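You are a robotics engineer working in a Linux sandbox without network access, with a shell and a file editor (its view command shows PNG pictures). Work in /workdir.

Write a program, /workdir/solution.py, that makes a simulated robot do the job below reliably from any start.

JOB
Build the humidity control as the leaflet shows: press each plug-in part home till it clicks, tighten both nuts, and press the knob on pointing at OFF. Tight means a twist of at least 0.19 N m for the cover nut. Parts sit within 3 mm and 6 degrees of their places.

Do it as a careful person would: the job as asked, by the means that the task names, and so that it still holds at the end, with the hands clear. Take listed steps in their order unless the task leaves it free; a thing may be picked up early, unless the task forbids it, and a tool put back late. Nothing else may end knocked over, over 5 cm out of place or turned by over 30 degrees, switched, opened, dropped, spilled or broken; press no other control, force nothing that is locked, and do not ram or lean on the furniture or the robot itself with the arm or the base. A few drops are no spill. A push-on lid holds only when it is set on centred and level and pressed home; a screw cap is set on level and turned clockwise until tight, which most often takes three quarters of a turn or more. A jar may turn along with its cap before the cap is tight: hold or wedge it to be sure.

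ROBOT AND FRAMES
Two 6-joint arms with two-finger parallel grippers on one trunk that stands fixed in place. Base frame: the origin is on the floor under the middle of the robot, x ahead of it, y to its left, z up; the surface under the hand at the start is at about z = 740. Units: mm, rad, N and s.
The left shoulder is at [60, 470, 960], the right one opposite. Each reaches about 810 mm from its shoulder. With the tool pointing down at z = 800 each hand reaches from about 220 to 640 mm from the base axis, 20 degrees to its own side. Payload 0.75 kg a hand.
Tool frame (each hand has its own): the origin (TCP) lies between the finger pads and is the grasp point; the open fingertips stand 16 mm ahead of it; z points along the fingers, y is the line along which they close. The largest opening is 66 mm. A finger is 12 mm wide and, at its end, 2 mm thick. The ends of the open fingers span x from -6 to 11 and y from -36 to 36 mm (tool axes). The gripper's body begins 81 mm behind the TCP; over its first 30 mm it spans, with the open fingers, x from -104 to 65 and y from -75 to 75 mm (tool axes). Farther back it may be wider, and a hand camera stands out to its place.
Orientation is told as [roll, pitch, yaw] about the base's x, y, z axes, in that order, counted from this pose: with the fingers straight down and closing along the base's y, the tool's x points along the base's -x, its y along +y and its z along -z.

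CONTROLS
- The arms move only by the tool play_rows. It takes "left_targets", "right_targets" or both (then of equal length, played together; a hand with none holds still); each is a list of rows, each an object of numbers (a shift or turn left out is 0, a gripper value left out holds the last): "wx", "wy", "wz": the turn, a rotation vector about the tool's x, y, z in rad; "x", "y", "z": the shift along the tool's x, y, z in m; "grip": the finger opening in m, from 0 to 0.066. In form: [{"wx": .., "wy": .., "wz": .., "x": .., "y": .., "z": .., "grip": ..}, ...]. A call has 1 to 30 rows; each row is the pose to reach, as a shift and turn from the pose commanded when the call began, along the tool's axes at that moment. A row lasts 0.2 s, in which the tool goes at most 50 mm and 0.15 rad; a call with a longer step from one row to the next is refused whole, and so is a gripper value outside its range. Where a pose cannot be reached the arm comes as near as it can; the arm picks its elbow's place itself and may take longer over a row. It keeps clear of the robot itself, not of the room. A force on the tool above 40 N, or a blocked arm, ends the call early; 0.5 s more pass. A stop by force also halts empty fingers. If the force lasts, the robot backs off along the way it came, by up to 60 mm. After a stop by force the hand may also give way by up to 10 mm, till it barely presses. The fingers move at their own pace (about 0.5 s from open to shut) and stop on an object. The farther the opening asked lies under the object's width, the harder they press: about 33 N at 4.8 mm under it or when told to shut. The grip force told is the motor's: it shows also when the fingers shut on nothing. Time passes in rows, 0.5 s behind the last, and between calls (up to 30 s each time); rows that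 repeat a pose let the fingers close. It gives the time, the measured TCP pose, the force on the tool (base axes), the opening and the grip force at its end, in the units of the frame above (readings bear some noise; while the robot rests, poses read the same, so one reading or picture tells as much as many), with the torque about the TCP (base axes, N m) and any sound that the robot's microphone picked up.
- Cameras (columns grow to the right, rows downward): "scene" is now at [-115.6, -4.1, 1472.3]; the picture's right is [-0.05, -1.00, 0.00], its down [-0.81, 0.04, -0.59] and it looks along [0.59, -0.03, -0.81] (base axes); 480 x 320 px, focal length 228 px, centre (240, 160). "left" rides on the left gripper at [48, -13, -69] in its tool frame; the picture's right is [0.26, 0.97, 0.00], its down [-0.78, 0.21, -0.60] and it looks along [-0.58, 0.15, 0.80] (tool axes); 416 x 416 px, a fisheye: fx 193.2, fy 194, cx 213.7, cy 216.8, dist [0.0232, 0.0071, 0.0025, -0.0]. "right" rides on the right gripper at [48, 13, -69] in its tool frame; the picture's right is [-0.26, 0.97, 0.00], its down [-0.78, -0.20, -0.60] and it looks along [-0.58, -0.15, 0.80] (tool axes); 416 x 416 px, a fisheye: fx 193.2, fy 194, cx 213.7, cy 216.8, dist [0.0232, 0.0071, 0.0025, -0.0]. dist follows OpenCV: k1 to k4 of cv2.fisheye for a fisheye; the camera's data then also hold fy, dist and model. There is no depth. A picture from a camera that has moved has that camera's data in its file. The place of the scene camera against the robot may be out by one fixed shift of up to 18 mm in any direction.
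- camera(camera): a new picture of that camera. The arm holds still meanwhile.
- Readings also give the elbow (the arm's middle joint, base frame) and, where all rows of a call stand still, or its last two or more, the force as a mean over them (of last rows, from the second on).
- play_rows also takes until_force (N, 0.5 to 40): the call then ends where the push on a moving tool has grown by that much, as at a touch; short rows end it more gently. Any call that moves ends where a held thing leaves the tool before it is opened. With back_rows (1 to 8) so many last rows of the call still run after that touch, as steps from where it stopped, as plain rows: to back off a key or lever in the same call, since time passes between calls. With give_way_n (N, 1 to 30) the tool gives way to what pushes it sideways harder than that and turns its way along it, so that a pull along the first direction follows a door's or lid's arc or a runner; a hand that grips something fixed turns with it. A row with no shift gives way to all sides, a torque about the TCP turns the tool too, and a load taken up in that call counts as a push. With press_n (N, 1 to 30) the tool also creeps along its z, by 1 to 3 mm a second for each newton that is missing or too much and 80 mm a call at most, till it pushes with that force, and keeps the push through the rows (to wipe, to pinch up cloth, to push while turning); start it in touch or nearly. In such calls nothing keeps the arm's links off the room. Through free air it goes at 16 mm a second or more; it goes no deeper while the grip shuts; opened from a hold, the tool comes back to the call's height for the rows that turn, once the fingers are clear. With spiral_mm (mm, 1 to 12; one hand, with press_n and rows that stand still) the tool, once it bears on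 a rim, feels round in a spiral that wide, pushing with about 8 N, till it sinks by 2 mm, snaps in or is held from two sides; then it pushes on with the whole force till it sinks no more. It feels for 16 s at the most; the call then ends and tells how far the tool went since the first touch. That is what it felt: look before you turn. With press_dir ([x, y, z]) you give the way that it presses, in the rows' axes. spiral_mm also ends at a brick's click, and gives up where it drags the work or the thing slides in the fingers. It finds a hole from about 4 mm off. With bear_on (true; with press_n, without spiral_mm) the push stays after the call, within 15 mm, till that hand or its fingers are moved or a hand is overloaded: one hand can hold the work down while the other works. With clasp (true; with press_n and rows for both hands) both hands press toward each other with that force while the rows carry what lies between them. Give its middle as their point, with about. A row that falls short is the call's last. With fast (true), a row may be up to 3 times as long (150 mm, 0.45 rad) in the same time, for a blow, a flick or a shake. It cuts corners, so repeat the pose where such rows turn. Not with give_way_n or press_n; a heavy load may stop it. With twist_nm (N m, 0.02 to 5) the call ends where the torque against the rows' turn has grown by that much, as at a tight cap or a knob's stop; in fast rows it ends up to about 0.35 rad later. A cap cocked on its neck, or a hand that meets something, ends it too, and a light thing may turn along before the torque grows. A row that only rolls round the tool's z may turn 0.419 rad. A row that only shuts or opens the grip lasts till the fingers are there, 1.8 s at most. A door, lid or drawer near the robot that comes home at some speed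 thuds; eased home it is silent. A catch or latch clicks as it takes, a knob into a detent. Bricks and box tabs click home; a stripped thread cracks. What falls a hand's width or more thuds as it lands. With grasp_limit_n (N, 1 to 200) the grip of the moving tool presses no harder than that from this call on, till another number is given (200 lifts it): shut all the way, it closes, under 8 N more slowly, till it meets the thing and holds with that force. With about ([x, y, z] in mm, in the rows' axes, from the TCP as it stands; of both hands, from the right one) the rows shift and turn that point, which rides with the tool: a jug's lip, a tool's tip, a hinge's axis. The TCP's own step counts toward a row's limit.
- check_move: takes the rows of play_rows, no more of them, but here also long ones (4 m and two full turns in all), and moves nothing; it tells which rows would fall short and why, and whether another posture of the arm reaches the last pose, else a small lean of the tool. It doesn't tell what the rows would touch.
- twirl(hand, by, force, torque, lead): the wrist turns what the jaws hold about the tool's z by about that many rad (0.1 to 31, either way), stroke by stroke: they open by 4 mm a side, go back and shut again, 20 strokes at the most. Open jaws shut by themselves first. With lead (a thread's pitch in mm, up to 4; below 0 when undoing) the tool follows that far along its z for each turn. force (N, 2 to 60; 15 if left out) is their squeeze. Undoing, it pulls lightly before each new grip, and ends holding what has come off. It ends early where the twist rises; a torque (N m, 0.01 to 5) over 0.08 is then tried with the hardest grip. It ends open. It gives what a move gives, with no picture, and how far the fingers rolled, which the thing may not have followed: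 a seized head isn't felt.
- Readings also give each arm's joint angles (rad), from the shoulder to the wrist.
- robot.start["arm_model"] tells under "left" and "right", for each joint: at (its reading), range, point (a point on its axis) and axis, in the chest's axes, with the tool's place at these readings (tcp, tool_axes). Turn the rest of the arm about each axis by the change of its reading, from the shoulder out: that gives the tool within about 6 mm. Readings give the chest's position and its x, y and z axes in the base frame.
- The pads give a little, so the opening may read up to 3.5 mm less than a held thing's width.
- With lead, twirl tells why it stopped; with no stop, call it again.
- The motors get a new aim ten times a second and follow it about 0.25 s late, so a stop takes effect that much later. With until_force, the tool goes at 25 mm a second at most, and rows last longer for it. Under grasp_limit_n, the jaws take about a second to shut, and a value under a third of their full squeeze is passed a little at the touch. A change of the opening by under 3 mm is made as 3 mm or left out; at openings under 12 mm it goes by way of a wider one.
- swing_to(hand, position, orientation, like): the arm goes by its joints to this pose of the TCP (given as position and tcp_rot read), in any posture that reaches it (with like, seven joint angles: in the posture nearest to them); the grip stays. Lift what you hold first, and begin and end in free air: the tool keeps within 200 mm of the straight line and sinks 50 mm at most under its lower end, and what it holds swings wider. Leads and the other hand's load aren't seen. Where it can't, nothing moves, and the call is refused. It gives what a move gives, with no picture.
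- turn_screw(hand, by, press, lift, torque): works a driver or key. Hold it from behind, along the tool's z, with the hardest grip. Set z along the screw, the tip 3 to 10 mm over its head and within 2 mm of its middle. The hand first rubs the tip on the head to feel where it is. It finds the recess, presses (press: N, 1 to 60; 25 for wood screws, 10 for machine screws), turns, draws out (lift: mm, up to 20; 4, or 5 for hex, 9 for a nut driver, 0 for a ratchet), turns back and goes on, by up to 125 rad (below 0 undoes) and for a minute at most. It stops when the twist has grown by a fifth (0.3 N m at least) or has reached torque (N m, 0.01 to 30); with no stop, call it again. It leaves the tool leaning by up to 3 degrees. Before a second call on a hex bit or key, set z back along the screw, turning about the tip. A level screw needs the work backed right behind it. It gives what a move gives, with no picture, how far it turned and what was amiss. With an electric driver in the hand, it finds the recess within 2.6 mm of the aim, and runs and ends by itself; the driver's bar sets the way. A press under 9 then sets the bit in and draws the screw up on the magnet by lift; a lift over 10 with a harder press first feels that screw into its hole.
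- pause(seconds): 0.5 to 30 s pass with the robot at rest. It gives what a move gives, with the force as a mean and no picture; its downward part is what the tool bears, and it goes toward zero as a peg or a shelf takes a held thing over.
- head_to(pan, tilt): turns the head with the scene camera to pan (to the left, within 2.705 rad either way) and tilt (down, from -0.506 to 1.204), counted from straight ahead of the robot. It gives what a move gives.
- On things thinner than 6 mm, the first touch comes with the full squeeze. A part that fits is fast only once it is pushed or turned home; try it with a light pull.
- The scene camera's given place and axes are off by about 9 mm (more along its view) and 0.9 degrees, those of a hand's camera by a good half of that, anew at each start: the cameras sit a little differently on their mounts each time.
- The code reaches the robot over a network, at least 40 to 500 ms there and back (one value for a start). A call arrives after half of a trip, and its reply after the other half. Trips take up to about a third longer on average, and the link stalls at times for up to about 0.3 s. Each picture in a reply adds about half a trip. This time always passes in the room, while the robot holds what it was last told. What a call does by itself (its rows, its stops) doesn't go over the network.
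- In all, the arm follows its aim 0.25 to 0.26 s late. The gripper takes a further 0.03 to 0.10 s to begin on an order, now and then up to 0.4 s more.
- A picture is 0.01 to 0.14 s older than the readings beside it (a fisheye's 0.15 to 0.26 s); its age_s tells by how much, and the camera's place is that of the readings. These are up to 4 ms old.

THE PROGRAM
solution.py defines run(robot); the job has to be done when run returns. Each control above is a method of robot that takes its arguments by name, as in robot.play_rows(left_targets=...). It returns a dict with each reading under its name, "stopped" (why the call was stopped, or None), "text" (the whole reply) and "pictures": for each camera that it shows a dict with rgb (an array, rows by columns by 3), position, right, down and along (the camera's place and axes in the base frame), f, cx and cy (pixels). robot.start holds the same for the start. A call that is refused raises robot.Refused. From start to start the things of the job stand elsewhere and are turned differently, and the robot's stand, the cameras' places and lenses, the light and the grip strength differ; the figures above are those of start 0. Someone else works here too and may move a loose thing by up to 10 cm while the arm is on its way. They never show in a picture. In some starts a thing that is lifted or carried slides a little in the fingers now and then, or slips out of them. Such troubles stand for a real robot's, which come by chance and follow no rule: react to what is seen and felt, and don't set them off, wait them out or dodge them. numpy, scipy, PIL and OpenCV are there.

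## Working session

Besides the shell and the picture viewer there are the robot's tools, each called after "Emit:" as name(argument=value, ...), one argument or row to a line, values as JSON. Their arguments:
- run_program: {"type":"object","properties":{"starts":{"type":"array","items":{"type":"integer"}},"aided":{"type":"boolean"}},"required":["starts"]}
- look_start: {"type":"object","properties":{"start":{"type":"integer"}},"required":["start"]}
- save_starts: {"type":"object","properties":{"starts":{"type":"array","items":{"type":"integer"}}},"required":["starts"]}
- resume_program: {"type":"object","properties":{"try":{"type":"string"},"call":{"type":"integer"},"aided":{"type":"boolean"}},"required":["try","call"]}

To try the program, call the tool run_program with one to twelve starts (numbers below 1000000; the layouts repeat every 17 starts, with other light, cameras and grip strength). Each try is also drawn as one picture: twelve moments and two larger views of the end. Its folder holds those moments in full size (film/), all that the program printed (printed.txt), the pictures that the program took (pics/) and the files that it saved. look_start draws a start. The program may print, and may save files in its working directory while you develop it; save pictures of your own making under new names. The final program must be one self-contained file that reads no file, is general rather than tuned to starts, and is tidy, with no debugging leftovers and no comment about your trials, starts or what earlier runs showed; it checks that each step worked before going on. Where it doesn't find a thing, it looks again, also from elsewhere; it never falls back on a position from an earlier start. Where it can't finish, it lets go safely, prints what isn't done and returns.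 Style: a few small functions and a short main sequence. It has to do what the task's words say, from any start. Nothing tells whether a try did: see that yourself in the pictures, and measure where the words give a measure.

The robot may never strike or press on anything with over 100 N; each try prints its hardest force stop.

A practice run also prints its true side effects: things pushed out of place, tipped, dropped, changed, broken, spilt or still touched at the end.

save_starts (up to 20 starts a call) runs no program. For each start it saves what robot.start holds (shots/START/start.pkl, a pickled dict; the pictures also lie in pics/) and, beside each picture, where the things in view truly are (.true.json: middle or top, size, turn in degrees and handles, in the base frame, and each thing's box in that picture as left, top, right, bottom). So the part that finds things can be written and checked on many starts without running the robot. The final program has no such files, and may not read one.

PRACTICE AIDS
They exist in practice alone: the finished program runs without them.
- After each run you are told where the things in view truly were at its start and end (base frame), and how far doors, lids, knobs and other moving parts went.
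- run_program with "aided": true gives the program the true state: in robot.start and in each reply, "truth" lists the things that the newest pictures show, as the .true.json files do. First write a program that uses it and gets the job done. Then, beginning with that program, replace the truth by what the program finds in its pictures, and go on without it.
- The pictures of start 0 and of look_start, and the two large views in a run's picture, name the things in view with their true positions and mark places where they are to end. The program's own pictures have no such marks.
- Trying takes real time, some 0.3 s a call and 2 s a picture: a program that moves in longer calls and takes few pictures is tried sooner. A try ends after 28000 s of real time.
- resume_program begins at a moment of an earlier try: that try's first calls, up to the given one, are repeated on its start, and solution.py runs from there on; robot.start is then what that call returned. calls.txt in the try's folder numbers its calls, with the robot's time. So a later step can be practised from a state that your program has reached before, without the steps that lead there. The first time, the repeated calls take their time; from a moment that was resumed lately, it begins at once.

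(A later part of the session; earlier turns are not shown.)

```bash
cd /workdir; cat src/d_kinematics.py src/f_parts.py src/g_plan.py
```

```text
# ---------------------------------------------------------------- an arm's joints, and how it differs from its readings

UPPER_ARM, FOREARM, HAND, ELBOW_SET = 305.8, 300.0, 199.7, 0.1963
LOWEST = np.array([-3.054, -1.815, 0.36, -3.054, 0.2, -3.054])
HIGHEST = np.array([3.054, 1.2217, 3.107, 3.054, 2.199, 3.054])


def about(axis, angles):
    angles = np.asarray(angles)
    return turn(np.outer(angles, axis)).reshape(*angles.shape, 3, 3)


def forward(sign, joints):
    """Tool poses in the robot's frame for rows of joint angles; sign is 1 for the right arm, -1 for the left."""
    waist, shoulder, elbow, forearm, wrist, roll = np.moveaxis(joints, -1, 0)
    swung = about(Z, sign * waist)
    upper, lower = swung @ about(Y, shoulder + ELBOW_SET), swung @ about(Y, shoulder + elbow)
    axes = lower @ about(Z, sign * forearm) @ about(Y, wrist) @ about(Z, sign * roll)
    reach = UPPER_ARM * upper[..., 2] + FOREARM * lower[..., 2] + HAND * axes[..., 2]
    return pose(reach + (60, -470 * sign, 960), axes)


def backward(sign, tools):
    """Joint angles for tool poses in the robot's frame; out of reach, the elbow's angle is out of its range."""
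    axes = tools[..., :3, :3]
    x, y, z = np.moveaxis(tools[..., :3, 3] - HAND * axes[..., 2] - (60, -470 * sign, 960), -1, 0)
    span = np.sqrt(x * x + y * y + z * z)
    waist = np.arctan2(y, x)
    lift = np.arccos(np.clip((UPPER_ARM ** 2 + span ** 2 - FOREARM ** 2) / (2 * UPPER_ARM * span), -1, 1))
    bend = np.arccos(np.clip((span ** 2 - UPPER_ARM ** 2 - FOREARM ** 2) / (2 * UPPER_ARM * FOREARM), -1, 1))
    upper = np.arctan2(np.hypot(x, y), z) - lift
    cos, sin = np.cos(waist)[..., None], np.sin(waist)[..., None]
    out, side = cos * axes[..., 0, :] + sin * axes[..., 1, :], cos * axes[..., 1, :] - sin * axes[..., 0, :]
    cos, sin = np.cos(upper + bend)[..., None], np.sin(upper + bend)[..., None]
    below, along = cos * out - sin * axes[..., 2, :], sin * out + cos * axes[..., 2, :]
    return np.stack([sign * waist, upper - ELBOW_SET, bend + ELBOW_SET, sign * np.arctan2(side[..., 2], below[..., 2]),
                     np.arccos(np.clip(along[..., 2], -1, 1)), sign * np.arctan2(along[..., 1], -along[..., 0])], -1)


def jacobian(sign, joints):
    return difference(forward(sign, joints + 1e-5 * np.eye(6)), forward(sign, joints)).T / 1e-5


def slack(joints):
    """How far the joint nearest to an end of its range is from that end."""
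    return np.minimum(joints - LOWEST, HIGHEST - joints).min(-1)


class Calibration:
    """An arm's true place against the kit board, its joint offsets and its camera's seat, learnt from pictures."""

    def __init__(self, sign, base, mount):
        self.sign, self.given_base, self.given_mount = sign, base, mount
        self.prior = np.r_[25, 25, 8, 0.01, 0.01, 0.03, 0.01, 0.01, 0.015, 0.06, 0.04, 0.06,
                           5, 5, 5, 0.007, 0.007, 0.007] ** -2.0
        self.values, self.covariance = np.zeros(18), np.diag(1 / self.prior)
        self.sightings = []
        self.base, self.offsets, self.mount = self._unpack(self.values)

    def _unpack(self, values):
        return twisted(self.given_base, values[:6], np.zeros(3)), values[6:12], twisted(self.given_mount, values[12:])

    def tool(self, joints):
        return self.base @ forward(self.sign, joints + self.offsets)

    def joints(self, tools):
        return backward(self.sign, inverse(self.base) @ tools) - self.offsets

    def _cameras(self, values, joints):
        """Camera poses: against the kit board for a row of joint angles, against the fingers for a row of NaN."""
        base, offsets, mount = self._unpack(values)
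        tools = base @ forward(self.sign, np.nan_to_num(joints) + offsets)
        return np.where(np.isnan(joints[:, :1, None]), mount, tools @ mount)

    def _linear(self, joints):
        cameras = self._cameras(self.values, joints)
        nudged = [difference(self._cameras(self.values + 1e-5 * step, joints), cameras) for step in np.eye(18)]
        return cameras, np.stack(nudged, -1) / 1e-5

    def expect(self, joints):
        """The camera's pose at these joint angles, and the information matrix of that."""
        cameras, slopes = self._linear(joints[None])
        return cameras[0], np.linalg.inv(slopes[0] @ self.covariance @ slopes[0].T + np.linalg.inv(spread(0.5, 0.12)))

    def learn(self, joints, camera, information):
        trust = np.linalg.inv(np.linalg.inv(information + spread(100, 30)) + np.linalg.inv(spread(0.4, 0.1)))
        self.sightings.append((joints, camera, trust))
        joints, seen, trust = map(np.array, zip(*self.sightings))
        for first in (True, False, False):
            cameras, slopes = self._linear(joints)
            misses = difference(seen, cameras)
            weights = 1 / (1 + np.einsum("ni,nij,nj->n", misses, trust, misses) / 20)
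            weights[-1] = 1 if first else weights[-1]
            pulls = weights[:, None, None] * slopes.transpose(0, 2, 1) @ trust
            self.covariance = np.linalg.inv((pulls @ slopes).sum(0) + np.diag(self.prior))
            self.values = self.values + self.covariance @ (np.einsum("nki,ni->k", pulls, misses) - self.prior * self.values)
        self.base, self.offsets, self.mount = self._unpack(self.values)


# ---------------------------------------------------------------- the parts, and the ways to hold them

def grasps(pinches, leans):
    """Tool poses, widths and costs for (closing axis, width, point, cost) pinches, leaning about that axis."""
    tools, widths, costs = [], [], []
    for closing, width, point, cost in pinches:
        down = -X if abs(closing[2]) > 0.5 else -Z
        along = about(closing, np.radians(leans)) @ down
        axes = np.stack([np.cross(closing, along), np.broadcast_to(closing, along.shape), along], -1)
        tools += list(pose(point - axes @ (PAD_MIDDLE, 0, FINGERTIP - BITE), axes))
        widths, costs = widths + [width] * len(leans), costs + [cost] * len(leans)
    return np.array(tools), np.array(widths), np.array(costs)


def round_pinches(diameter, height, cost=0.0, count=24):
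    return [(axes[:, 0], diameter, Z * height, cost) for axes in about(Z, np.arange(count) * 2 * np.pi / count)]


class Part:
    """A part: its shape and colour, how it can be held and can lie, where it belongs, and where it is."""

    def __init__(self, name, shape, colour, ways, rests, twins, seat):
        self.name, self.shape, self.colour = name, shape, colour
        self.grasps, self.widths, self.costs = ways
        self.middle = (shape.corners.min(0) + shape.corners.max(0)) / 2
        self.size = np.ptp(shape.corners, axis=0)
        self.small = bool(self.size.max() < 50)
        self.round = self.small and twins != 2
        self.rests = turn(np.radians(rests))
        self.twins = pose(axes=about(Z, np.arange(twins) * 2 * np.pi / twins))
        self.skin = skin(shape.solids[:2], 3 if self.small else 6)
        self.facets = shape.facets(self.size.max() / 7 if self.small else 12)
        self.seat, self.pose, self.information, self.fitted = seat, None, None, False

    @property
    def centre(self):
        return apply(self.pose, self.middle)

    def face(self, direction):
        """The normal of the part's side that is nearest to a direction, both in its own frame."""
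        flat = len(self.twins) == 2 or abs(direction[2]) > 0.7
        return unit(direction * (np.abs(direction) == np.abs(direction).max() if flat else (1, 1, 0)))

    def squeezed(self, hold):
        """The pose in the tool's frame that the part takes when the fingers shut on it."""
        pinch = np.array([PAD_MIDDLE, 0, FINGERTIP - BITE])
        hold = twisted(hold, np.r_[0, 0, 0, np.cross(hold[:3, :3] @ self.face(hold[1, :3]), Y)], pinch)
        return shifted(hold, -Y * apply(hold, self.middle)[1])

    def resting(self, axes, x, y, level):
        """Poses with these axes, the middle over x and y and the lowest corner at that level."""
        place = -axes @ self.middle + (x, y, 0)
        place[..., 2] = level - (axes[..., 2, :] @ self.shape.corners.T).min(-1)
        return pose(place, axes)


def plug_in(name, size, colour, socket):
    depth, width, height = size
    pinches = [(side * axis, across, Z * level + X * off, cost + extra) for side in (-1, 1)
               for axis, across, off, cost in ((Y, width, 0, 0), (Y, width, 2.5, 0.5), (Y, width, -2.5, 0.5), (X, depth, 0, 0.3))
               for level, extra in ((height - 10, 0), (height - 5, 0.6))]
    pinches += [(side * Z, height, Z * height / 2, 1) for side in (-1, 1)]
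    rests = [(0, 0, 0), (0, 90, 0), (90, 0, 0), (180, 0, 0)]
    return Part(name, plug_in_shape(size, colour), colour, grasps(pinches, np.arange(-180, 180, 10)), rests, 2,
                pose((*socket, SOCKET_FLOOR)))


def all_parts():
    upright, leans = [(0, 0, 0)], np.arange(-80, 81, 5)
    pcb = Part("circuit board", pcb_shape(), BOARD_GREEN,
               grasps(round_pinches(22, 11) + round_pinches(6, 55, 1), leans), upright, 1, pose(Z * PCB_LEVEL))
    cover = Part("cover", cover_shape(), WHITE, grasps(round_pinches(48.6, 59), leans), upright, 1, pose(Z * COVER_LEVEL))
    nuts = [Part(f"{side} nut", nut_shape(), BRASS, grasps(round_pinches(24.7, 8), np.arange(-180, 180, 10)),
                 upright + [(90, 0, 0), (180, 0, 0)], 24, pose((0, y, COVER_LEVEL + COVER_TOP)))
            for side, y in zip(("left", "right"), STUDS)]
    knob = Part("knob", knob_shape(), SLATE, grasps(round_pinches(31.2, 11), np.arange(-180, 180, 10)),
                upright + [(90, 0, 0), (180, 0, 0)], 1, pose(Z * (COVER_LEVEL + KNOB_LEVEL)))
    return pcb, [plug_in(*row) for row in PLUG_INS], cover, nuts, knob


# ---------------------------------------------------------------- planning where a hand can go

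MARGINS, CROWDING = (0, 1, 2, 3.5, 6, 10), np.array([np.inf, 6, 2.5, 1, 0.4, 0.1, 0])
TAKE_GAP, RELEASE_GAP, SAFE_LEVEL, REGRASP_COST = 9, 5, 105, 5


class Relief:
    """The heights of things seen from above, a cell a millimetre, grown by each of the margins."""
    CORNER, CELLS = np.array([-400, -640]), np.array([800, 1280])

    def __init__(self, things):
        self.heights = np.full(self.CELLS, -500, np.float32)
        solids = [apply(at, corners) for shape, at in things for corners, _ in shape.solids]
        for corners in sorted(solids, key=lambda points: points[:, 2].max()):
            outline = cv2.convexHull(np.int32((corners[:, :2] - self.CORNER)[:, ::-1] * 8))
            cv2.fillConvexPoly(self.heights, outline, corners[:, 2].max(), shift=3)
        self.trimmed = cv2.erode(self.heights, np.ones((3, 3)))
        brushes = [np.uint8(np.hypot(*np.mgrid[-10:11, -10:11]) <= margin) for margin in MARGINS]
        self.layers = np.dstack([cv2.dilate(self.heights, b) + 0.4 * m for b, m in zip(brushes, MARGINS)])

    def cells(self, points):
        return tuple(np.moveaxis(np.clip(np.int32(points[..., :2] - self.CORNER + 0.5), 0, self.CELLS - 1), -1, 0))

    def crowding(self, points):
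        """A cost for each cloud of points that grows as it nears something, and is infinite if it touches."""
        return CROWDING[(points[..., 2:] > self.layers[self.cells(points)]).all(-2).sum(-1)]

    def free_spots(self):
        """The roomiest place on the kit board in each of several bands across it."""
        room = cv2.distanceTransform(np.uint8(self.heights < 0.5) & np.uint8(self.heights > -0.5), cv2.DIST_L2, 5)
        x, y = np.mgrid[-135:91:5, -350:351:5].reshape(2, -1)
        room = room[self.cells(np.c_[x, y])]
        best = [np.argmax(room * (np.abs(y - band) <= 50) * (1 + (x < -40))) for band in range(-300, 301, 100)]
        return [(x[i], y[i]) for i in best + [np.argmax(room * (y < 0))]]


class Hand:
    """Points all over a gripper."""

    def __init__(self, camera):
        wedges, knuckles = finger_solids(0)
        self.palm = palm_solids(camera)
        groups = [(skin(wedges[k:k + 1], 2.5), side) for k, side in enumerate((-1, 1))]
        groups += [(skin(knuckles[k::2], 6), side) for k, side in enumerate((-1, 1))] + [(skin(self.palm, 9), 0)]
        self.points = np.vstack([points for points, _ in groups])
        self.sides = np.concatenate([np.full(len(points), side) for points, side in groups])
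        self.hull = self.cloud(66)[ConvexHull(self.cloud(66)).vertices]

    def cloud(self, openings):
        return self.points + (np.asarray(openings)[..., None] * self.sides / 2)[..., None] * Y

    def lowest(self, tools):
        return (tools[..., 2, :3] @ self.hull.T).min(-1) + tools[..., 2, 3]


def tilt(tools):
    return np.degrees(np.arccos(np.clip(-tools[..., 2, 2], -1, 1)))


def leaning(bearings, tilts):
    """Tool axes for every bearing and tilt (degrees) with the fingers closing level, the camera below and above."""
    axes = about(Z, np.radians(bearings))[:, None, None] @ about(Y, np.pi - np.radians(tilts))[:, None]
    return (axes @ about(Z, [0, np.pi])).reshape(-1, 3, 3)


def posture_cost(arm, tools, floor=TABLE_TOP):
    """A cost for each tool pose that grows near the ends of the joints' ranges, and is infinite beyond them."""
    cost = np.full(tools.shape[:-2], np.inf)
    likely = (tilt(tools) < 81) & (arm.hand.lowest(tools) > floor)
    tools = tools[likely]
    margin = np.minimum(slack(arm.model.joints(tools)), 3 * slack(arm.model.joints(shifted(tools, 50 * Z))))
    cost[likely] = np.where(margin > 0.012, 0.05 / np.maximum(margin, 0.012) + (tilt(tools) / 55) ** 4, np.inf)
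    return cost


def resting_places(part, relief):
    """Poses in which the part could be put down for another grasp, and how unsteady each is."""
    yaws = about(Z, np.radians(np.arange(0, 360, 30 if part.small else 15)))
    poses, costs = [], []
    for rest in part.rests:
        extent = np.abs(rest) @ part.size
        for x, y in relief.free_spots():
            places = part.resting(yaws @ rest, x, y, 0)
            room = relief.crowding(apply(shifted(places, 4.2 * Z), part.skin))
            poses += list(places[room < 0.5])
            costs += list(room[room < 0.5] + 2 * max(extent[2] / extent[:2].min() - 1, 0) ** 2)
    return np.reshape(poses, (-1, 4, 4)), np.array(costs)


def plan(arms, part, relief, goals):
    """The next move on the cheapest way to a goal: arm, grasp, opening, the pose to carry the part to, and
    whether that is a goal. If an arm holds the part, the way begins with that hold."""
    holder = next((arm for arm in arms if arm.load is part), None)
    ways = np.concatenate([part.grasps, [inverse(holder.hold)]]) if holder else part.grasps
    widths, way_costs = np.r_[part.widths, holder.opening if holder else []], np.r_[part.costs, [0] * bool(holder)]
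    if not part.small and not holder:
        own = Relief([(part.shape, np.eye(4))])
        way_costs = way_costs + [own.crowding(apply(way, arms[0].hand.cloud(width + TAKE_GAP))) for way, width in zip(ways, widths)]
    skews = np.array([0, -10, 10, -20, 20, -30, 30] if len(part.twins) == 2 and not holder else [0])
    starts = np.array([twisted(part.pose, np.r_[0, 0, 0, 0, 0, np.radians(skew)], part.centre) for skew in skews])
    places, place_costs = resting_places(part, relief)
    states = np.concatenate([starts, goals, places])
    first_goal, first_place = len(starts), len(starts) + len(goals)
    gaps = np.r_[TAKE_GAP + 0.4 * np.abs(skews), [RELEASE_GAP] * len(goals), [TAKE_GAP] * len(places)]
    tools = states[:, None] @ ways
    floors = np.where(np.arange(len(states)) < first_place, TABLE_TOP, 0.5)[:, None]
    costs = np.stack([posture_cost(arm, tools, floors) + way_costs for arm in arms], 1)
    costs[:first_goal] += (skews[:, None, None] / 10) ** 2 * 1.5 + (tools[:first_goal, None, :, 2, 1] / 0.5) ** 4
    checked = np.zeros(len(states), bool)
    if holder:
        costs[0], checked[0] = np.inf, True
        costs[0, arms.index(holder), -1] = 0
        costs[1:, 1 - arms.index(holder), -1] = np.inf
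    while True:
        route = cheapest_route(costs.reshape(len(states), -1), first_goal, first_place, place_costs + REGRASP_COST)
        fresh = [state for state, _ in route if not checked[state]]
        if not fresh:
            break
        for arm, row in zip(arms, costs[fresh[0]]):
            open_to = np.flatnonzero(np.isfinite(row))
            for some in np.array_split(open_to, 1 + len(open_to) // 40):
                row[some] += relief.crowding(apply(tools[fresh[0], some], arm.hand.cloud(widths[some] + gaps[fresh[0]])))
        checked[fresh[0]] = True
    (start, action), (end, _) = route[:2]
    arm, way = divmod(action, len(ways))
    return (arms[arm], inverse(part.pose) @ tools[start, way], widths[way] + gaps[start], states[end], end < first_place)


def cheapest_route(costs, first_goal, first_place, place_costs):
    """(state, grasp) pairs from a start to a goal, where costs[state, grasp] is paid at both ends of each move."""
    to_go = np.full((5, len(costs)), np.inf)
    to_go[:, first_goal:first_place] = 0
    holding = [(costs + to_go[0, :, None]).min(0)]
    for stops in range(1, len(to_go)):
        to_go[stops, first_place:] = (costs[first_place:] + holding[-1]).min(1) + place_costs
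        holding.append((costs + to_go[stops, :, None]).min(0))
    state = (costs[:first_goal] + holding[-1]).min(1).argmin()
    if not np.isfinite(costs[state] + holding[-1]).any():
        raise Setback("no way was found to take it there")
    route = []
    for stops in reversed(range(len(to_go))):
        route.append((state, (costs[state] + holding[stops]).argmin()))
        state = (costs[:, route[-1][1]] + to_go[stops]).argmin()
        if state < first_place:
            return route + [(state, None)]
```

```bash
cd /workdir; cat src/c_vision.py src/i_bench.py
```

```text
# ---------------------------------------------------------------- pictures, and fitting shapes to their edges

class View:
    """A picture with its lens, the camera's pose, and what hides parts of it (in the camera's frame)."""

    def __init__(self, picture):
        self.rgb = np.float32(picture["rgb"])
        self.smooth = cv2.GaussianBlur(self.rgb, (0, 0), 0.6)
        self.focal = np.array([picture["f"], picture.get("fy", picture["f"])])
        self.centre = np.array([picture["cx"], picture["cy"]])
        self.dist = picture["dist"] if picture.get("model") == "fisheye" else None
        axes = np.array([picture["right"], picture["down"], picture["along"]]).T
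        self.camera = pose(picture["position"], Rotation.from_matrix(axes).as_matrix())
        self.riders = []

    def _bulge(self, angle):
        return 1 + angle ** 2 * np.polyval(self.dist[::-1], angle ** 2)

    def project(self, points):
        local = apply(inverse(self.camera), points)
        if self.dist is None:
            scale = 1 / np.maximum(local[..., 2], 1e-3)
        else:
            radius = np.maximum(np.hypot(local[..., 0], local[..., 1]), 1e-9)
            angle = np.arctan2(radius, local[..., 2])
            scale = angle * self._bulge(angle) / radius
        return self.centre + self.focal * local[..., :2] * scale[..., None]

    def rays(self, pixels):
        flat = (pixels - self.centre) / self.focal
        if self.dist is None:
            return unit(np.c_[flat, np.ones(len(flat))]) @ self.camera[:3, :3].T
        angle = radius = np.maximum(np.linalg.norm(flat, axis=1), 1e-9)
        for _ in range(5):
            angle = radius / self._bulge(angle)
        return np.c_[flat * (np.sin(angle) / radius)[:, None], np.cos(angle)] @ self.camera[:3, :3].T

    def shows(self, pixels, border=4):
        inside = np.all((pixels > border) & (pixels < np.array(self.rgb.shape[1::-1]) - 1 - border), -1)
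        if self.dist is not None:
            inside &= np.linalg.norm(pixels - self.centre, axis=-1) < LENS_CIRCLE - border
        return inside

    def colours(self, pixels):
        return cv2.remap(self.smooth, np.float32(pixels), None, cv2.INTER_LINEAR, borderMode=cv2.BORDER_REPLICATE)

    def cast(self, things, pixels):
        things = things + [(shape, self.camera @ at) for shape, at in self.riders]
        return cast(things, self.camera[:3, 3], self.rays(pixels))


def lit(colour, normal):
    return colour * (0.5 + 0.5 * np.maximum(normal[:, 2:], -0.4))


def visible_edges(view, shape, at, others, spacing):
    """The edge points that should show: index, pixel, direction across, and the colour step to look for."""
    sight = shape.points - apply(inverse(at), view.camera[:3, 3])
    front_a, front_b = np.sum(sight * shape.normal_a, 1) < 0, np.sum(sight * shape.normal_b, 1) < 0
    index = np.flatnonzero(np.where(shape.rounded, front_a ^ front_b, front_a | front_b))
    pixels = view.project(apply(at, shape.points[index]))
    along = view.project(apply(at, shape.points[index] + shape.tangents[index])) - pixels
    keep = view.shows(pixels) & (shape.rank[index] * spacing < np.linalg.norm(along, axis=1))
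    index, pixels, across = index[keep], pixels[keep], unit(along[keep]) @ [[0, 1], [-1, 0]]
    probes = np.vstack([pixels + across * offset for offset in (-0.7, 0.7, 0)])
    depth, colour, normal, owner = (np.split(a, 3) for a in view.cast([(shape, at)] + others, probes))
    seen = depth[2] > np.linalg.norm(sight[index], axis=1) - 0.8
    seen &= np.all(np.isfinite(depth[:2]) | (not others), 0)
    before, after = (np.where(owner[k][:, None] < 0, BACKDROP, lit(colour[k], normal[k])) for k in (0, 1))
    same = np.all(colour[0] == colour[1], 1)
    seen &= ~same | (np.sum(normal[0] * normal[1], 1) < 0.8)
    either_way = same & (np.abs(normal[0][:, 2] - normal[1][:, 2]) < 0.4)
    mean = unit(before + after)
    step = after - before
    step = np.where(same[:, None], mean * np.where(np.sum(step * mean, 1, keepdims=True) < 0, -1, 1),
                    unit(step - 0.75 * mean * np.sum(step * mean, 1, keepdims=True)))
    return index[seen], pixels[seen], across[seen], step[seen], either_way[seen]


def edge_offsets(view, pixels, across, step, either_way, reach):
    """The three clearest colour steps across each edge point: how far off (px) and how clear (0 to 1)."""
    offsets = np.arange(-reach - 1, reach + 1.1, 0.5)
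    line = pixels[:, None] + across[:, None] * offsets[:, None]
    beside = (across @ [[0, 1], [-1, 0]])[:, None]
    profile = np.einsum("nsc,nc->ns", sum(view.colours(line + k * beside) for k in (-1, 0, 1)) / 3, step)
    slope = profile[:, 2:] - profile[:, :-2]
    slope = np.where(either_way[:, None], np.abs(slope), slope)
    left, middle, right = slope[:, :-2], slope[:, 1:-1], slope[:, 2:]
    peaks = np.where((middle > left) & (middle >= right) & view.shows(line[:, 2:-2], 2), np.maximum(middle, 0), 0)
    places = offsets[2:-2] + 0.25 * (right - left) / np.maximum(2 * middle - left - right, 1e-6)
    best = np.argsort(-peaks, 1)[:, :3 + int(reach) // 8]
    peaks = np.take_along_axis(peaks, best, 1)
    clear = peaks ** 2 / (peaks ** 2 + 3.0 ** 2 + 0.25 * peaks[:, :1] ** 2) * 1.25
    return np.where(peaks > 0, np.take_along_axis(places, best, 1), 0), clear


def edge_evidence(views, group, others, pivot, reach, spacing):
    """For the edge points of all views: their motion (px) per twist of the group, offsets and clearness."""
    found = []
    for view, (shape, at) in itertools.product(views, group):
        rest = others + [member for member in group if member[1] is not at]
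        index, pixels, across, step, either_way = visible_edges(view, shape, at, rest, spacing)
        if len(index):
            points = apply(at, shape.points[index])
            slide = np.stack([np.sum((view.project(points + 0.01 * axis) - pixels) * across, 1) / 0.01
                              for axis in (X, Y, Z)], 1)
            found.append((np.c_[slide, np.cross(points - pivot, slide)],
                          *edge_offsets(view, pixels, across, step, either_way, reach)))
    return [np.vstack(column) for column in zip(*found)]


def agreement(offsets, clear, moved, width):
    return clear * np.exp(-0.5 * ((offsets - moved[..., None]) / width) ** 2)


def best_guess(motion, offsets, clear, prior, drift, width):
    """The twist, of many drawn from the prior, under which most edge points fall on colour steps."""
    draws = np.random.default_rng(0).standard_normal((600, 6)) @ np.linalg.cholesky(np.linalg.inv(prior)).T
    draws[0] = drift
    some = slice(None, None, 1 + len(motion) // 400)
    votes = agreement(offsets[some], clear[some], (draws - drift) @ motion[some].T, width).max(2).sum(1)
    return draws[votes.argmax()] - drift


class Fit:
    """The small motion that best lays the edges of a group of (shape, pose) pairs on the views, and how well."""

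    def __init__(self, views, group, others, prior, reach, pivot, spacing=2.5):
        self.motion, self.score, self.count, self.information = np.eye(4), 0.0, 0, np.zeros((6, 6))
        drift = np.zeros(6)
        for r in [r for r in (reach, reach / 2, reach / 4, reach / 8) if r > 3.5] + [3, 2]:
            moved = [(shape, self.motion @ at) for shape, at in group]
            evidence = edge_evidence(views, moved, others, pivot + drift[:3], round(r), spacing)
            if not evidence:
                break
            twist = best_guess(*evidence, prior, drift, r / 5) if r == reach and r > 7 else np.zeros(6)
            twist = self._settle(*evidence, prior, drift, twist, np.geomspace(r / 2.5, max(r / 8, 0.6), 10))
            self.motion = twisted(self.motion, twist, pivot + drift[:3])
            drift = drift + twist
        self.pose = self.motion @ group[0][1]

    def _settle(self, motion, offsets, clear, prior, drift, twist, widths):
        for width in widths:
            moved = motion @ twist
            match = agreement(offsets, clear, moved, width)
            share = match / (match.sum(1, keepdims=True) + 0.3)
            trust = 1 / (max(width, 0.6) ** 2 * (1 + len(motion) / 150))
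            self.information = trust * (motion.T * share.sum(1)) @ motion
            pull = trust * motion.T @ np.sum(share * (offsets - moved[:, None]), 1)
            twist = twist + np.linalg.solve(self.information + prior, pull - prior @ (drift + twist))
        self.score, self.count = agreement(offsets, clear, motion @ twist, 0.8).max(1).mean(), len(motion)
        return twist


def locate(view, group, others, prior, reach, tries=1):
    """Set the view's camera to where the group's edges say it is."""
    expected, fits = view.camera, []
    draws = np.random.default_rng(1).multivariate_normal(np.zeros(6), np.linalg.inv(prior), tries)
    for draw in draws * (np.arange(tries) > 0)[:, None]:
        view.camera = twisted(expected, draw)
        fit = Fit([view], group, others, prior, reach, view.camera[:3, 3])
        fits.append((fit, inverse(fit.motion) @ view.camera))
        if fit.score > 0.6:
            break
    fit, camera = max(fits, key=lambda pair: pair[0].score)
    view.camera = camera if fit.score > 0.45 else expected
    return fit


# ---------------------------------------------------------------- what is known of the work, and looking at it

def find_kit(picture):
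    """The kit board's rough pose in the robot's frame, from the head's picture."""
    view, step, level = View(picture), 5, 752
    x, y = np.mgrid[200:900:step, -750:750:step]
    rgb = view.colours(view.project(np.stack([x, y, np.full(x.shape, level)], -1)))
    warmth = (rgb[..., 0] - rgb[..., 2]) / (rgb.max(-1) + 10)
    wood = np.clip((warmth - 0.18) * 10, -1, 1) * (rgb.max(-1) > 70)
    u, v = np.mgrid[-230:231:step, -440:441:step]
    found = []
    for yaw in np.radians(np.arange(-12, 13, 2)):
        outside = np.maximum(np.abs(u * np.cos(yaw) + v * np.sin(yaw)) - BOARD_SIZE[0] / 2,
                             np.abs(v * np.cos(yaw) - u * np.sin(yaw)) - BOARD_SIZE[1] / 2)
        rim = np.float32(-np.clip(outside / step, -1, 1) * np.clip(6 - np.abs(outside) / step, 0, 1))
        scores = cv2.filter2D(wood, -1, rim, borderType=cv2.BORDER_CONSTANT)
        found.append((scores.max(), x.flat[scores.argmax()], y.flat[scores.argmax()], yaw))
    _, x, y, yaw = max(found)
    return pose((x, y, level), turn(Z * yaw))


def in_frame(axes, information):
    both = np.kron(np.eye(2), axes)
    return both @ information @ both.T


class Bench:
    """The arms, the parts and what has been seen of them."""

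    def __init__(self, robot):
        kit = find_kit(robot.start["pictures"]["scene"])
        self.robot, self.arms = robot, [Arm(robot, name, kit) for name in ("left", "right")]
        self.pcb, self.plug_ins, self.cover, self.nuts, self.knob = all_parts()
        self.case = Part("case", case_shape(), WHITE, (None, None, None), [(0, 0, 0)], 1, None)
        self.case.pose, self.case.fitted, self.pcb.pose = pose(CASE_PLACE), True, pose(STAND_PLACE)
        self.parts = [self.case, self.pcb, *self.plug_ins, self.cover, *self.nuts, self.knob]
        for arm in self.arms:
            self.place_view(arm, robot.start["pictures"][arm.name], fingers=True)
            arm.resume()

    def things(self, *without):
        """(shape, pose) pairs of the kit board, the table and the parts that lie about or are fitted."""
        without += tuple(arm.load for arm in self.arms)
        return [(KIT, np.eye(4)), (TABLE, np.eye(4))] + [
            (part.shape, part.pose) for part in self.parts if part.pose is not None and part not in without]

    def relief(self, *without):
        return Relief(self.things(*without) + [(WALLS, np.eye(4))])

    def look(self, arm, fingers=False):
        return self.place_view(arm, self.robot.camera(camera=arm.name)["pictures"][arm.name], fingers)

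    def place_view(self, arm, picture, fingers):
        """Work out from where a hand's picture was taken, and so where that hand truly is."""
        view = View(picture)
        arm.refine(view.camera @ inverse(arm.seat), 0.01)
        wedges, knuckles = finger_solids(arm.opening)
        if fingers:
            view.camera, view.riders = arm.model.mount, [(Shape(knuckles, 50), inverse(arm.model.mount))]
            fit = locate(view, [(Shape(wedges), np.eye(4))], [], spread(4, 0.4), 24, 6)
            if fit.score > 0.45:
                arm.model.learn(np.full(6, np.nan), view.camera, fit.information)
        view.camera, prior = arm.model.expect(arm.joints)
        view.riders = [(Shape(wedges + knuckles, 50), inverse(arm.model.mount))]
        if arm.load:
            view.riders.append((arm.load.shape, inverse(arm.model.mount) @ arm.hold))
            prior = np.linalg.inv(np.linalg.inv(prior) + np.linalg.inv(spread(0.8, 0.2)) * (not arm.load.small))
        marks = [part for part in (self.case, self.pcb, self.cover)
                 if part.pose is not None and part is not arm.load and (part.fitted or part is self.pcb)]
        kit, *others = self.things(*marks)
        mm, rad = np.sqrt(np.diag(np.linalg.inv(prior))).reshape(2, 3).max(1)
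        reach = float(np.clip(500 * (mm / max(view.camera[2, 3], 80) + rad), 5, 32))
        fit = locate(view, [kit] + [(part.shape, part.pose) for part in marks], others, prior, reach, 1 + int(reach) // 3)
        view.placed = fit.score > 0.45 and fit.count > 150
        if view.placed and not (arm.load and not arm.load.small):
            arm.model.learn(arm.joints, view.camera, fit.information)
        arm.drift = view.camera @ inverse(arm.model.tool(arm.joints) @ arm.model.mount)
        return view

    def refit(self, part, views, prior, reach=6):
        """Sharpen a part's pose from views; returns how well its edges were seen there."""
        fit = Fit(views, [(part.shape, part.pose)], self.things(part), prior, reach, part.centre, 1.5 if part.small else 2.5)
        if fit.score > 0.45:
            part.pose, part.information = fit.pose, fit.information + prior
        return fit.score

    def confirm(self, part, view):
        prior = np.linalg.inv(np.linalg.inv(part.information) + np.linalg.inv(spread((2, 2, 0.2), (0.3, 0.3, 3))))
        view.score = self.refit(part, [view], prior, 12)
        if view.score < 0.45:
            raise Setback(f"the {part.name} is not where it was")

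    def check_hold(self, arm):
        """Look how the hand holds its load, which may have slid; returns the view."""
        part = arm.load
        if arm.opening < arm.width - 2.5:
            raise Setback(f"the {part.name} slipped out")
        view = self.look(arm)
        view.riders.pop()
        fits = [Fit([view], [(part.shape, arm.tool @ arm.first_hold)], self.things(),
                    in_frame(arm.tool[:3, :3], spread((mm, 0.5, mm), (1, degrees, 1))), reach, apply(arm.tool, 10 * Z), 2)
                for mm, degrees, reach in ((0.6, 1.5, 6), (3, 6, 24))]
        slid = int(fits[1].score > fits[0].score + 0.1)
        view.hold_score = [round(f.score, 2) for f in fits]
        if fits[slid].score > 0.4:
            arm.hold = inverse(arm.tool) @ fits[slid].pose
            arm.first_hold = arm.hold if slid else arm.first_hold
        part.pose = arm.tool @ arm.hold
        return view

    # -------- going places

    def lowest(self, arm, tools):
        lowest = arm.hand.lowest(tools)
        if arm.load:
            lowest = np.minimum(lowest, apply(tools @ arm.hold, arm.load.shape.corners)[..., 2].min(-1))
        return lowest

    def ascent(self, arm, tool, level):
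        """Joint angles from a pose straight up till all of the hand is over that level, or as far as it reaches."""
        rise = max(level - self.lowest(arm, tool), 0)
        joints = arm.joints_for(shifted(tool, np.linspace(0, rise, 2 + int(rise / 25))[:, None] * Z))
        return list(joints[np.cumprod(np.r_[True, slack(joints[1:]) > -0.1]) > 0].clip(LOWEST - 0.1, HIGHEST))

    def travel(self, arm, tool, grip=None):
        """Go up, across and down to a pose; the fingers take the new opening on the way."""
        for other in self.arms:
            if other is not arm:
                self.park(other)
        for level in SAFE_LEVEL + np.array([0, 30, 60, 100]):
            up, down = self.ascent(arm, arm.tool, level), self.ascent(arm, tool, level)[::-1]
            across = arm.model.tool(np.linspace(up[-1], down[0], 20))
            if self.lowest(arm, across).min() > SAFE_LEVEL - 12:
                break
        if len(up) > 1 and distance(arm.model.tool(up[-1]), arm.tool)[0] > 3:
            arm.sweep(up[1:], 25)
        arm.drift = np.eye(4)
        arm.sweep(down[:max(len(down) - 1, 1)], 36, grip)
        arm.step(tool, 15)

    def is_parked(self, arm):
        return np.abs(arm.joints - PARKED).max() < 0.1

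    def park(self, arm):
        if not self.is_parked(arm):
            arm.sweep(self.ascent(arm, arm.tool, 170)[1:], 30)
            arm.sweep([PARKED])

    def viewpoint(self, arm, target, along, apart):
        """A cost and a tool pose from which the camera sees the target from about this direction and distance."""
        axes = leaning(np.arange(0, 360, 15), (0, 10, 20, 30, 40, 50))
        tools = pose(target - axes @ (arm.seat[:3, 3] + Z * apart), axes)
        costs = posture_cost(arm, tools, SAFE_LEVEL - 15) + 20 * (1 - axes[:, :, 2] @ unit(np.array(along)))
        costs += 0.2 * np.abs(arm.model.joints(tools) - arm.joints).max(1)
        costs[apply(tools, arm.hand.hull)[..., 0].max(1) > LEAFLET_FROM - 15] = np.inf
        return costs.min(), tools[costs.argmin()]

    def survey(self):
        """Views of the whole kit board, from which the arms also learn how they differ from their readings."""
        views = []
        for arm in self.arms:
            side = -arm.sign
            for k, (x, y, forward_lean, inward_lean) in enumerate(SURVEY):
                _, tool = self.viewpoint(arm, np.array([x, side * y, 0]), (forward_lean, -side * inward_lean, -1), 240)
                self.travel(arm, tool, (66, 40, 66, 20)[k % 4])
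                views.append(self.look(arm, fingers=k < 4))
        return [view for view in views if view.placed]

    # -------- finding parts

    def recognise(self, parts, views):
        """Give each of the parts the pose in which the views show it, if they do."""
        novelties = [Novelty(view, self.things(*parts)) for view in views]
        for part in parts:
            fits, part.pose = detect(part, novelties, self.things(part)), None
            if fits and fits[0].score > 0.5 and fits[0].merit > 0.65:
                part.pose, part.information = fits[0].pose, fits[0].information
            for novelty in novelties:
                novelty.maps.clear()
                if part.pose is not None:
                    novelty.claim(part)

    def find_all(self):
        """Survey the kit board and find every part that is not fitted."""
        views = self.survey()
        if not self.pcb.fitted:
            self.pcb.information = spread(0.5, 0.3)
            self.refit(self.pcb, views, spread((2, 2, 0.1), (0.05, 0.05, 1)))
        loose = [part for part in (self.knob, *self.plug_ins, *self.nuts) if not part.fitted]
        for part in loose:
            part.pose = None
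        if not self.cover.fitted:
            self.recognise([self.cover], views)
        self.recognise(loose, views)

    def views_of(self, place, count):
        """Pictures of a place from different sides."""
        views = []
        for side in (0.45 * X, -0.25 * X + 0.45 * Y, -0.25 * X - 0.45 * Y)[:count]:
            options = [(*self.viewpoint(arm, place, side - Z, 215), arm) for arm in self.arms]
            _, tool, arm = min(options, key=lambda option: option[0] + 3 * self.is_parked(option[2]))
            self.travel(arm, tool, 66)
            views.append(self.look(arm))
        return [view for view in views if view.placed]

    def find(self, part, near):
        """Look for a part round where it was last, and then everywhere."""
        if near is not None:
            self.recognise([part], self.views_of(near * (1, 1, 0), 3))
        if part.pose is None:
            self.find_all()
        if part.pose is None:
            raise Setback(f"the {part.name} is nowhere to be seen")


PARKED = np.array([0, -0.57, 2.26, 0, 1.45, 0])
SURVEY = [(-100, 60, 0.3, 0.3), (-110, 200, -0.3, 0), (-110, 350, 0, 0.4), (-100, 330, 0.6, -0.2), (80, 360, 0.3, 0.3),
          (80, 150, 0.3, 0.2), (-60, 160, 0.2, -0.4)]
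```

View /workdir/start0/pics/000_scene.png

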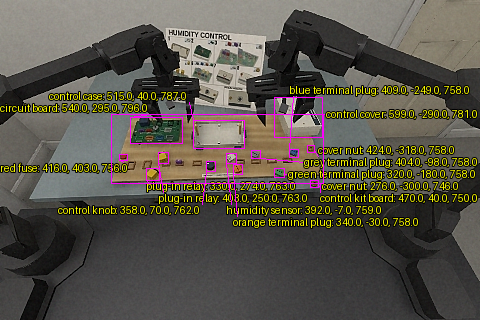

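```bash
cd /workdir/runs/019_start13; grep -n "" log.txt | sed -n '/CK purple/,$p' | cut -c1-230 | head -70; cat /workdir/dev/n.py /workdir/dev/u.py | head -80
```

```text
61:CK purple call 169
62:#169 PLAN sensor left [-88.  20.   7.] tilts 40.0 50.0 pinch [-0.  0. 22.] [ 0.  1. -0.] cam up -0.8 o 35 True
63: #173 confirm sensor 0.8 True [ 0.   0.   0.  -0.1  0.2 -0.1]
64: #178 settled in 2 [ 0.8  0.  -0.3  0.4  0.2  0.1]
65: #179 grip [0] 24.8 moved [-0.4 -0.1  0. ]
66: #182 hold [np.float64(0.78), np.float64(0.78)] True [ 0.6  0.2 -0.6  0.2  0.5  0. ] drift [ 0.  -0.2 -0.3  0.1  0.2  0. ]
67:#182 PLAN sensor left held tilts 39.0 51.0 pinch [ 1. -0. 22.] [-0.  1.  0.] cam up -0.8 o 34 True
68: #186 hold [np.float64(0.77), np.float64(0.77)] True [-0.3  0.2  0.2 -0.4 -0.   0.3] drift [-0.2 -0.4  0.3  0.1 -0.1 -0.1]
69: #189 settled in 3 [-0.1  1.2 -2.8 -0.   0.4  0.2]
70: #190 hold [np.float64(0.77), np.float64(0.78)] True [ 0.3 -0.3 -0.4  0.6  0.3  0. ] drift [-0.7 -1.  -1.   0.   0.  -0.1]
71: #192 settled in 2 [-0.1  0.2 -1.  -0.2 -0.  -0.5]
72: #193 settled in 1 [ 0.2 -0.8 -0.1 -0.3 -0.1 -0.5]
73:   #194  {'the left went': [-0.2, -0.3, -0.5]} [-0.75, 1.11, 9.53]
74: #195 press (20,) {'spiral_mm': 5} '' went [  0.5  -1.3 -10.8  -0.1  -2.    0.6] load at [ 42.5 -50.2  16. ]
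75:   #196 row 7 (left hand): the force on the tool passed its limit at 40 N (the readings are from after the stop) {} [-10.84, 11.51, 11.62]
76: #197 press (30, 12) {} '' went [ 1.1 -0.6 -0.1  0.8 -1.5 -0.3] load at [ 44.5 -50.5  16.2]
77:sensor: the sensor did not click
78:#199 PLAN sensor left held tilts 50.0 51.0 pinch [ 1. -0. 22.] [-0.  1. -0.] cam up -0.8 o 34 True
79: #203 hold [np.float64(0.8), np.float64(0.84)] True [ 0.7  0.5 -1.9 -0.7  4.1  0.6] drift [ 0.2  0.4  0.5 -0.  -0.1  0.1]
80: #206 settled in 3 [-0.5  1.5 -2.1  0.6  0.1  0.2]
81: #207 hold [np.float64(0.75), np.float64(0.78)] True [-0.5  0.4  2.  -0.2 -3.7  0.8] drift [ 0.   0.  -0.7 -0.1 -0.   0.1]
82: #210 settled in 3 [ 0.1  0.5 -1.4  0.2  0.4 -0.1]
83: #214 settled in 4 [-1.2  0.8 -2.7  0.4  0.4  0.2]
84:   #215  {'the left went': [-5.0, 3.3, 0.1]} [-0.42, -0.63, 9.42]
85: #216 press (20,) {'spiral_mm': 5} '' went [-4.2  2.6 -3.3 -1.4 -2.3 -0.8] load at [ 36.3 -45.2  21. ]
86:sensor: the sensor did not click
87:#218 PLAN sensor left held tilts 55.0 51.0 pinch [ 1. -0. 22.] [-0.  1. -0.] cam up -0.8 o 34 True
88: #222 hold [np.float64(0.65), np.float64(0.82)] True [ 1.2 -0.4 -3.5  0.2  8.6 -1.5] drift [ 1.  -0.7  1.7 -0.1 -0.2  0.1]
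89: #224 settled in 2 [-0.4 -0.8 -0.7  0.1 -0.1 -0.2]
90: #225 hold [np.float64(0.79), np.float64(0.79)] True [-0.1 -0.1  0.   0.6 -0.2  0.4] drift [ 1.2 -0.8  0.9 -0.1 -0.1 -0.1]
91: #228 settled in 3 [ 0.5  0.8 -0.8 -0.   0.1 -0.2]
92: #231 settled in 3 [-0.4 -0.6 -0.3 -0.4  0.4  0.1]
93:   #232 row 3 (left hand): it sank and bears again, or is held from two sides {'the left went': [3.0, -0.9, -5.1]} [-1.46, 0.69, 10.3]
94: #233 press (20,) {'spiral_mm': 5} '' went [ 3.1 -0.9 -8.5  0.8 -3.8  0.4] load at [ 45.2 -49.2  18.4]
95:   #234 row 7 (left hand): the force on the tool passed its limit at 40 N (the readings are from after the stop) {} [-11.26, 13.82, 12.66]
96: #235 press (30, 12) {} '' went [ 2.5 -1.4 -1.   1.1 -2.1  0.3] load at [ 48.8 -49.9  17.8]
97:sensor: the sensor did not click
98:#237 PLAN sensor left held tilts 60.0 60.0 pinch [ 1. -0. 21.] [-0.  1. -0.] cam up -0.9 o 34 True
99: #241 hold [np.float64(0.8), np.float64(0.81)] True [ 0.2  0.1 -1.3 -0.6  2.3 -0.5] drift [-0.9  1.  -0.4  0.1  0.   0.1]
100: #244 settled in 3 [-0.7 -0.4 -2.6  0.   0.3 -0.2]
101: #245 hold [np.float64(0.79), np.float64(0.82)] True [ 0.1  0.  -0.1  0.2  0.2  0.4] drift [-0.6 -0.1 -1.1  0.  -0.  -0. ]
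102: #248 settled in 3 [ 0.3  1.4 -2.2  0.2  0.3  0. ]
103: #250 settled in 2 [ 0.  -0.9 -0.2  0.2 -0.  -0.3]
104:   #251  {'the left went': [0.3, -1.6, -0.5]} [-1.49, 2.2, 9.01]
105: #252 press (20,) {'spiral_mm': 5} '' went [ 3.4 -6.  -6.7 -2.9 -2.6  0.2] load at [ 45.5 -56.3  20.2]
106:sensor: the sensor did not click
107:#254 PLAN sensor left held tilts 62.0 62.0 pinch [ 2. -0. 21.] [-0.  1. -0.] cam up -0.9 o 34 True
108: #258 hold [np.float64(0.75), np.float64(0.82)] True [-0.2  0.3  0.  -1.8 -0.4 -0.4] drift [-0.1  0.9  1.  -0.  -0.   0. ]
109: #261 settled in 3 [-0.   1.  -2.1  0.2  0.3  0.1]
110: #262 hold [np.float64(0.8), np.float64(0.84)] True [ 0.1 -0.1 -1.   0.2  1.4  0. ] drift [-0.   1.2 -1.1 -0.   0.1  0.1]
111: #264 settled in 2 [-0.3 -1.   0.6 -0.1  0.  -0.2]
112: #267 settled in 3 [ 0.1  0.5 -0.8  0.2 -0.   0.3]
113:   #268 row 3 (left hand): it sank and bears again, or is held from two sides {'the left went': [2.9, 1.3, -4.7]} [-2.03, 1.84, 9.83]
114: #269 press (20,) {'spiral_mm': 5} '' went [ 3.6  0.3 -9.9 -0.1 -2.8 -0.1] load at [ 45.8 -47.1  16.4]
115:   #270 row 6 (left hand): the force on the tool passed its limit at 40 N (the readings are from after the stop) {} [-11.24, 12.81, 11.68]
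116: #271 press (30, 12) {} '' went [ 1.1 -1.4 -0.9  0.9 -2.   0.5] load at [ 47.9 -48.   15.9]
117:sensor: the sensor did not click
118:#273 PLAN sensor left held tilts 62.0 63.0 pinch [ 2. -1. 20.] [ 0.  1. -0.] cam up -0.9 o 34 True
119: #277 hold [np.float64(0.7), np.float64(0.75)] True [-0.9  0.2  0.9 -0.1 -1.9  0.3] drift [-0.2  0.4  0.5 -0.1 -0.   0.2]
120: #278 settled in 1 [-0.8 -0.5 -0.3 -0.1  0.2  0.1]
121: #279 hold [np.float64(0.74), np.float64(0.35)] True [ 0.2  0.  -0.6 -0.   1.1  0.2] drift [ 0.2  0.2 -0.6  0.  -0.   0.1]
122: #281 settled in 2 [-0.2  0.4 -0.8  0.1  0.   0.1]
123: #281 settled in 0 [-0.2  0.4 -0.8  0.1  0.   0.1]
124:   #282  {'the left went': [-0.1, 1.7, -0.5]} [-0.11, 0.22, 9.66]
125: #283 press (20,) {'spiral_mm': 5} '' went [-0.4  2.1 -5.2 -1.  -2.   0.1] load at [ 40.9 -45.9  21. ]
126:sensor: the sensor did not click
127:#285 PLAN sensor left held tilts 61.0 63.0 pinch [ 2. -1. 20.] [ 0.  1. -0.] cam up -0.9 o 34 True
128: #289 hold [np.float64(0.67), np.float64(0.73)] True [-0.4 -0.1  0.3  0.4 -0.8 -0.5] drift [ 0.2 -0.   0.5  0.1 -0.   0. ]
129: #291 settled in 2 [-0.1 -0.2 -1.2  0.   0.4  0. ]
130: #292 hold [np.float64(0.58), np.float64(0.74)] True [ 2.8 -0.7 -6.7  1.2 14.6 -0.5] drift [ 0.5 -0.3 -0.7  0.1 -0.  -0.1]
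"final-style code plus dev helpers"
import glob,pickle,json,time
for f in sorted(glob.glob('/workdir/src/[a-y]_*.py')): exec(compile(open(f).read(),f,'exec'))
from u import load_pic,save,grid,label,bright
import u
np.set_printoptions(precision=2,suppress=True,linewidth=170)
def truth(st):
    T={}
    for c in['scene','left','right']:
        for t in json.load(open(f'/workdir/shots/{st%17}/pics/000_{c}.true.json'))['things']:
            if not any(t['centre']==o['centre'] for o in T.get(t['name'],[])): T.setdefault(t['name'],[]).append(t)
    return T
def kit_of(st): return np.array([*truth(st)['control kit board'][0]['centre'][:2],752])
def as_pic(v):
    return dict(rgb=v.rgb.astype(np.uint8),position=v.camera[:3,3],right=v.camera[:3,0],down=v.camera[:3,1],along=v.camera[:3,2],f=v.focal[0],fy=v.focal[1],cx=v.centre[0],cy=v.centre[1],dist=v.dist,model='fisheye' if v.dist is not None else None)
def draw(view,things,s=2,others=[],sp=3):
    im=np.ascontiguousarray(cv2.resize(view.rgb,None,fx=s,fy=s,interpolation=cv2.INTER_CUBIC).clip(0,255).astype(np.uint8))
    for sh,at in things:
        i,px,ac,st,ew=visible_edges(view,sh,at,[t for t in things+others if t[1] is not at],sp)
        for p in px: cv2.circle(im,tuple(np.round(((p+.5)*s-.5)*8).astype(int)),6,(255,0,255),-1,cv2.LINE_AA,3)
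    return im
def overlay(v,things,c,half,n=260):
    w=View(u.virt(as_pic(v),c,half,n)); im=np.ascontiguousarray(w.rgb.clip(0,255).astype(np.uint8))
    for s,at in things:
        i,px,ac,st,ew=visible_edges(v,s,at,[],1.2)
        for p in w.project(apply(at,s.points[i])): cv2.circle(im,tuple(np.round(np.clip(p,-99,999)*8).astype(int)),5,(255,0,255),-1,cv2.LINE_AA,3)
    return im
STARTS=list(range(17))+[17,20,34,1000]
import json, pickle, numpy as np, cv2
from scipy.spatial.transform import Rotation as Rot
def load_pic(path):
    p=json.load(open(path.replace('.png','.json')))
    for k in ['position','right','down','along','dist']:
        if k in p: p[k]=np.array(p[k],float)
    p['rgb']=cv2.imread(path)[:,:,::-1].copy()
    return p
def ray(p,uv):
    uv=np.atleast_2d(np.array(uv,float))
    x=(uv[:,0]-p['cx'])/p['f']; y=(uv[:,1]-p['cy'])/p.get('fy',p['f'])
    if p.get('model')=='fisheye':
        rd=np.hypot(x,y); th=rd.copy(); k=p['dist']
        for _ in range(8):
            t2=th*th; th=rd/(1+t2*(k[0]+t2*(k[1]+t2*(k[2]+t2*k[3]))))
        s=np.sin(th)/np.maximum(rd,1e-9); d=np.stack([x*s,y*s,np.cos(th)],1)
    else: d=np.stack([x,y,np.ones_like(x)],1)
    return d@np.array([p['right'],p['down'],p['along']])
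def hit(p,uv,z):
    d=ray(p,uv); return p['position']+d*((z-p['position'][2])/d[:,2])[:,None]
def proj(p,X):
    X=np.asarray(X,float); c=(X-p['position'])@np.array([p['right'],p['down'],p['along']]).T
    if p.get('model')=='fisheye':
        r=np.hypot(c[...,0],c[...,1]); th=np.arctan2(r,c[...,2]); k=p['dist']; t2=th*th
        s=th*(1+t2*(k[0]+t2*(k[1]+t2*(k[2]+t2*k[3]))))/np.maximum(r,1e-9)
    else: s=1/c[...,2]
    return np.stack([p['cx']+p['f']*c[...,0]*s,p['cy']+p.get('fy',p['f'])*c[...,1]*s],-1)
def save(name,rgb,s=1):
    if s!=1: rgb=cv2.resize(rgb,None,fx=s,fy=s,interpolation=cv2.INTER_CUBIC)
    cv2.imwrite('/workdir/v/'+name+'.png',np.ascontiguousarray(rgb[:,:,::-1]) if rgb.ndim==3 else rgb)
def grid(ims,n):
    h=max(i.shape[0] for i in ims); w=max(i.shape[1] for i in ims)
    ims=[cv2.copyMakeBorder(i,0,h-i.shape[0],0,w-i.shape[1],cv2.BORDER_CONSTANT) for i in ims]
    while len(ims)%n: ims.append(np.zeros_like(ims[0]))
    return np.vstack([np.hstack(ims[i:i+n]) for i in range(0,len(ims),n)])
def virt(p,T,half,n,up=(0,0,1)):
    "pinhole view from the picture's place, aimed at T, spanning +-half mm there"
    a=np.array(T,float)-p['position']; d=np.linalg.norm(a); a/=d
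    up=np.array(up,float)
    if abs(a@up)>.97: up=np.array([1.,0,0])
    r=np.cross(a,up); r/=np.linalg.norm(r); dn=np.cross(a,r)
    q=dict(position=p['position'],right=r,down=dn,along=a,f=n/2/half*d,cx=(n-1)/2,cy=(n-1)/2)
    uv=np.stack(np.meshgrid(np.arange(n),np.arange(n)),-1).reshape(-1,2)
    m=proj(p,p['position']+ray(q,uv)).reshape(n,n,2).astype(np.float32)
    q['rgb']=cv2.remap(p['rgb'],m[...,0],m[...,1],cv2.INTER_CUBIC)
    return q
def bright(im,g=1.5): return np.clip(255*(im/255.)**.8*g**.5,0,255).astype(np.uint8)
def label(im,t):
    im=np.ascontiguousarray(im); cv2.putText(im,str(t),(3,14),0,.5,(255,255,0),1); return im
def moved(p,x):
    q=dict(p); R=Rot.from_rotvec(x[3:]).as_matrix(); q['position']=p['position']+x[:3]
    for k in ['right','down','along']: q[k]=R@p[k]
```

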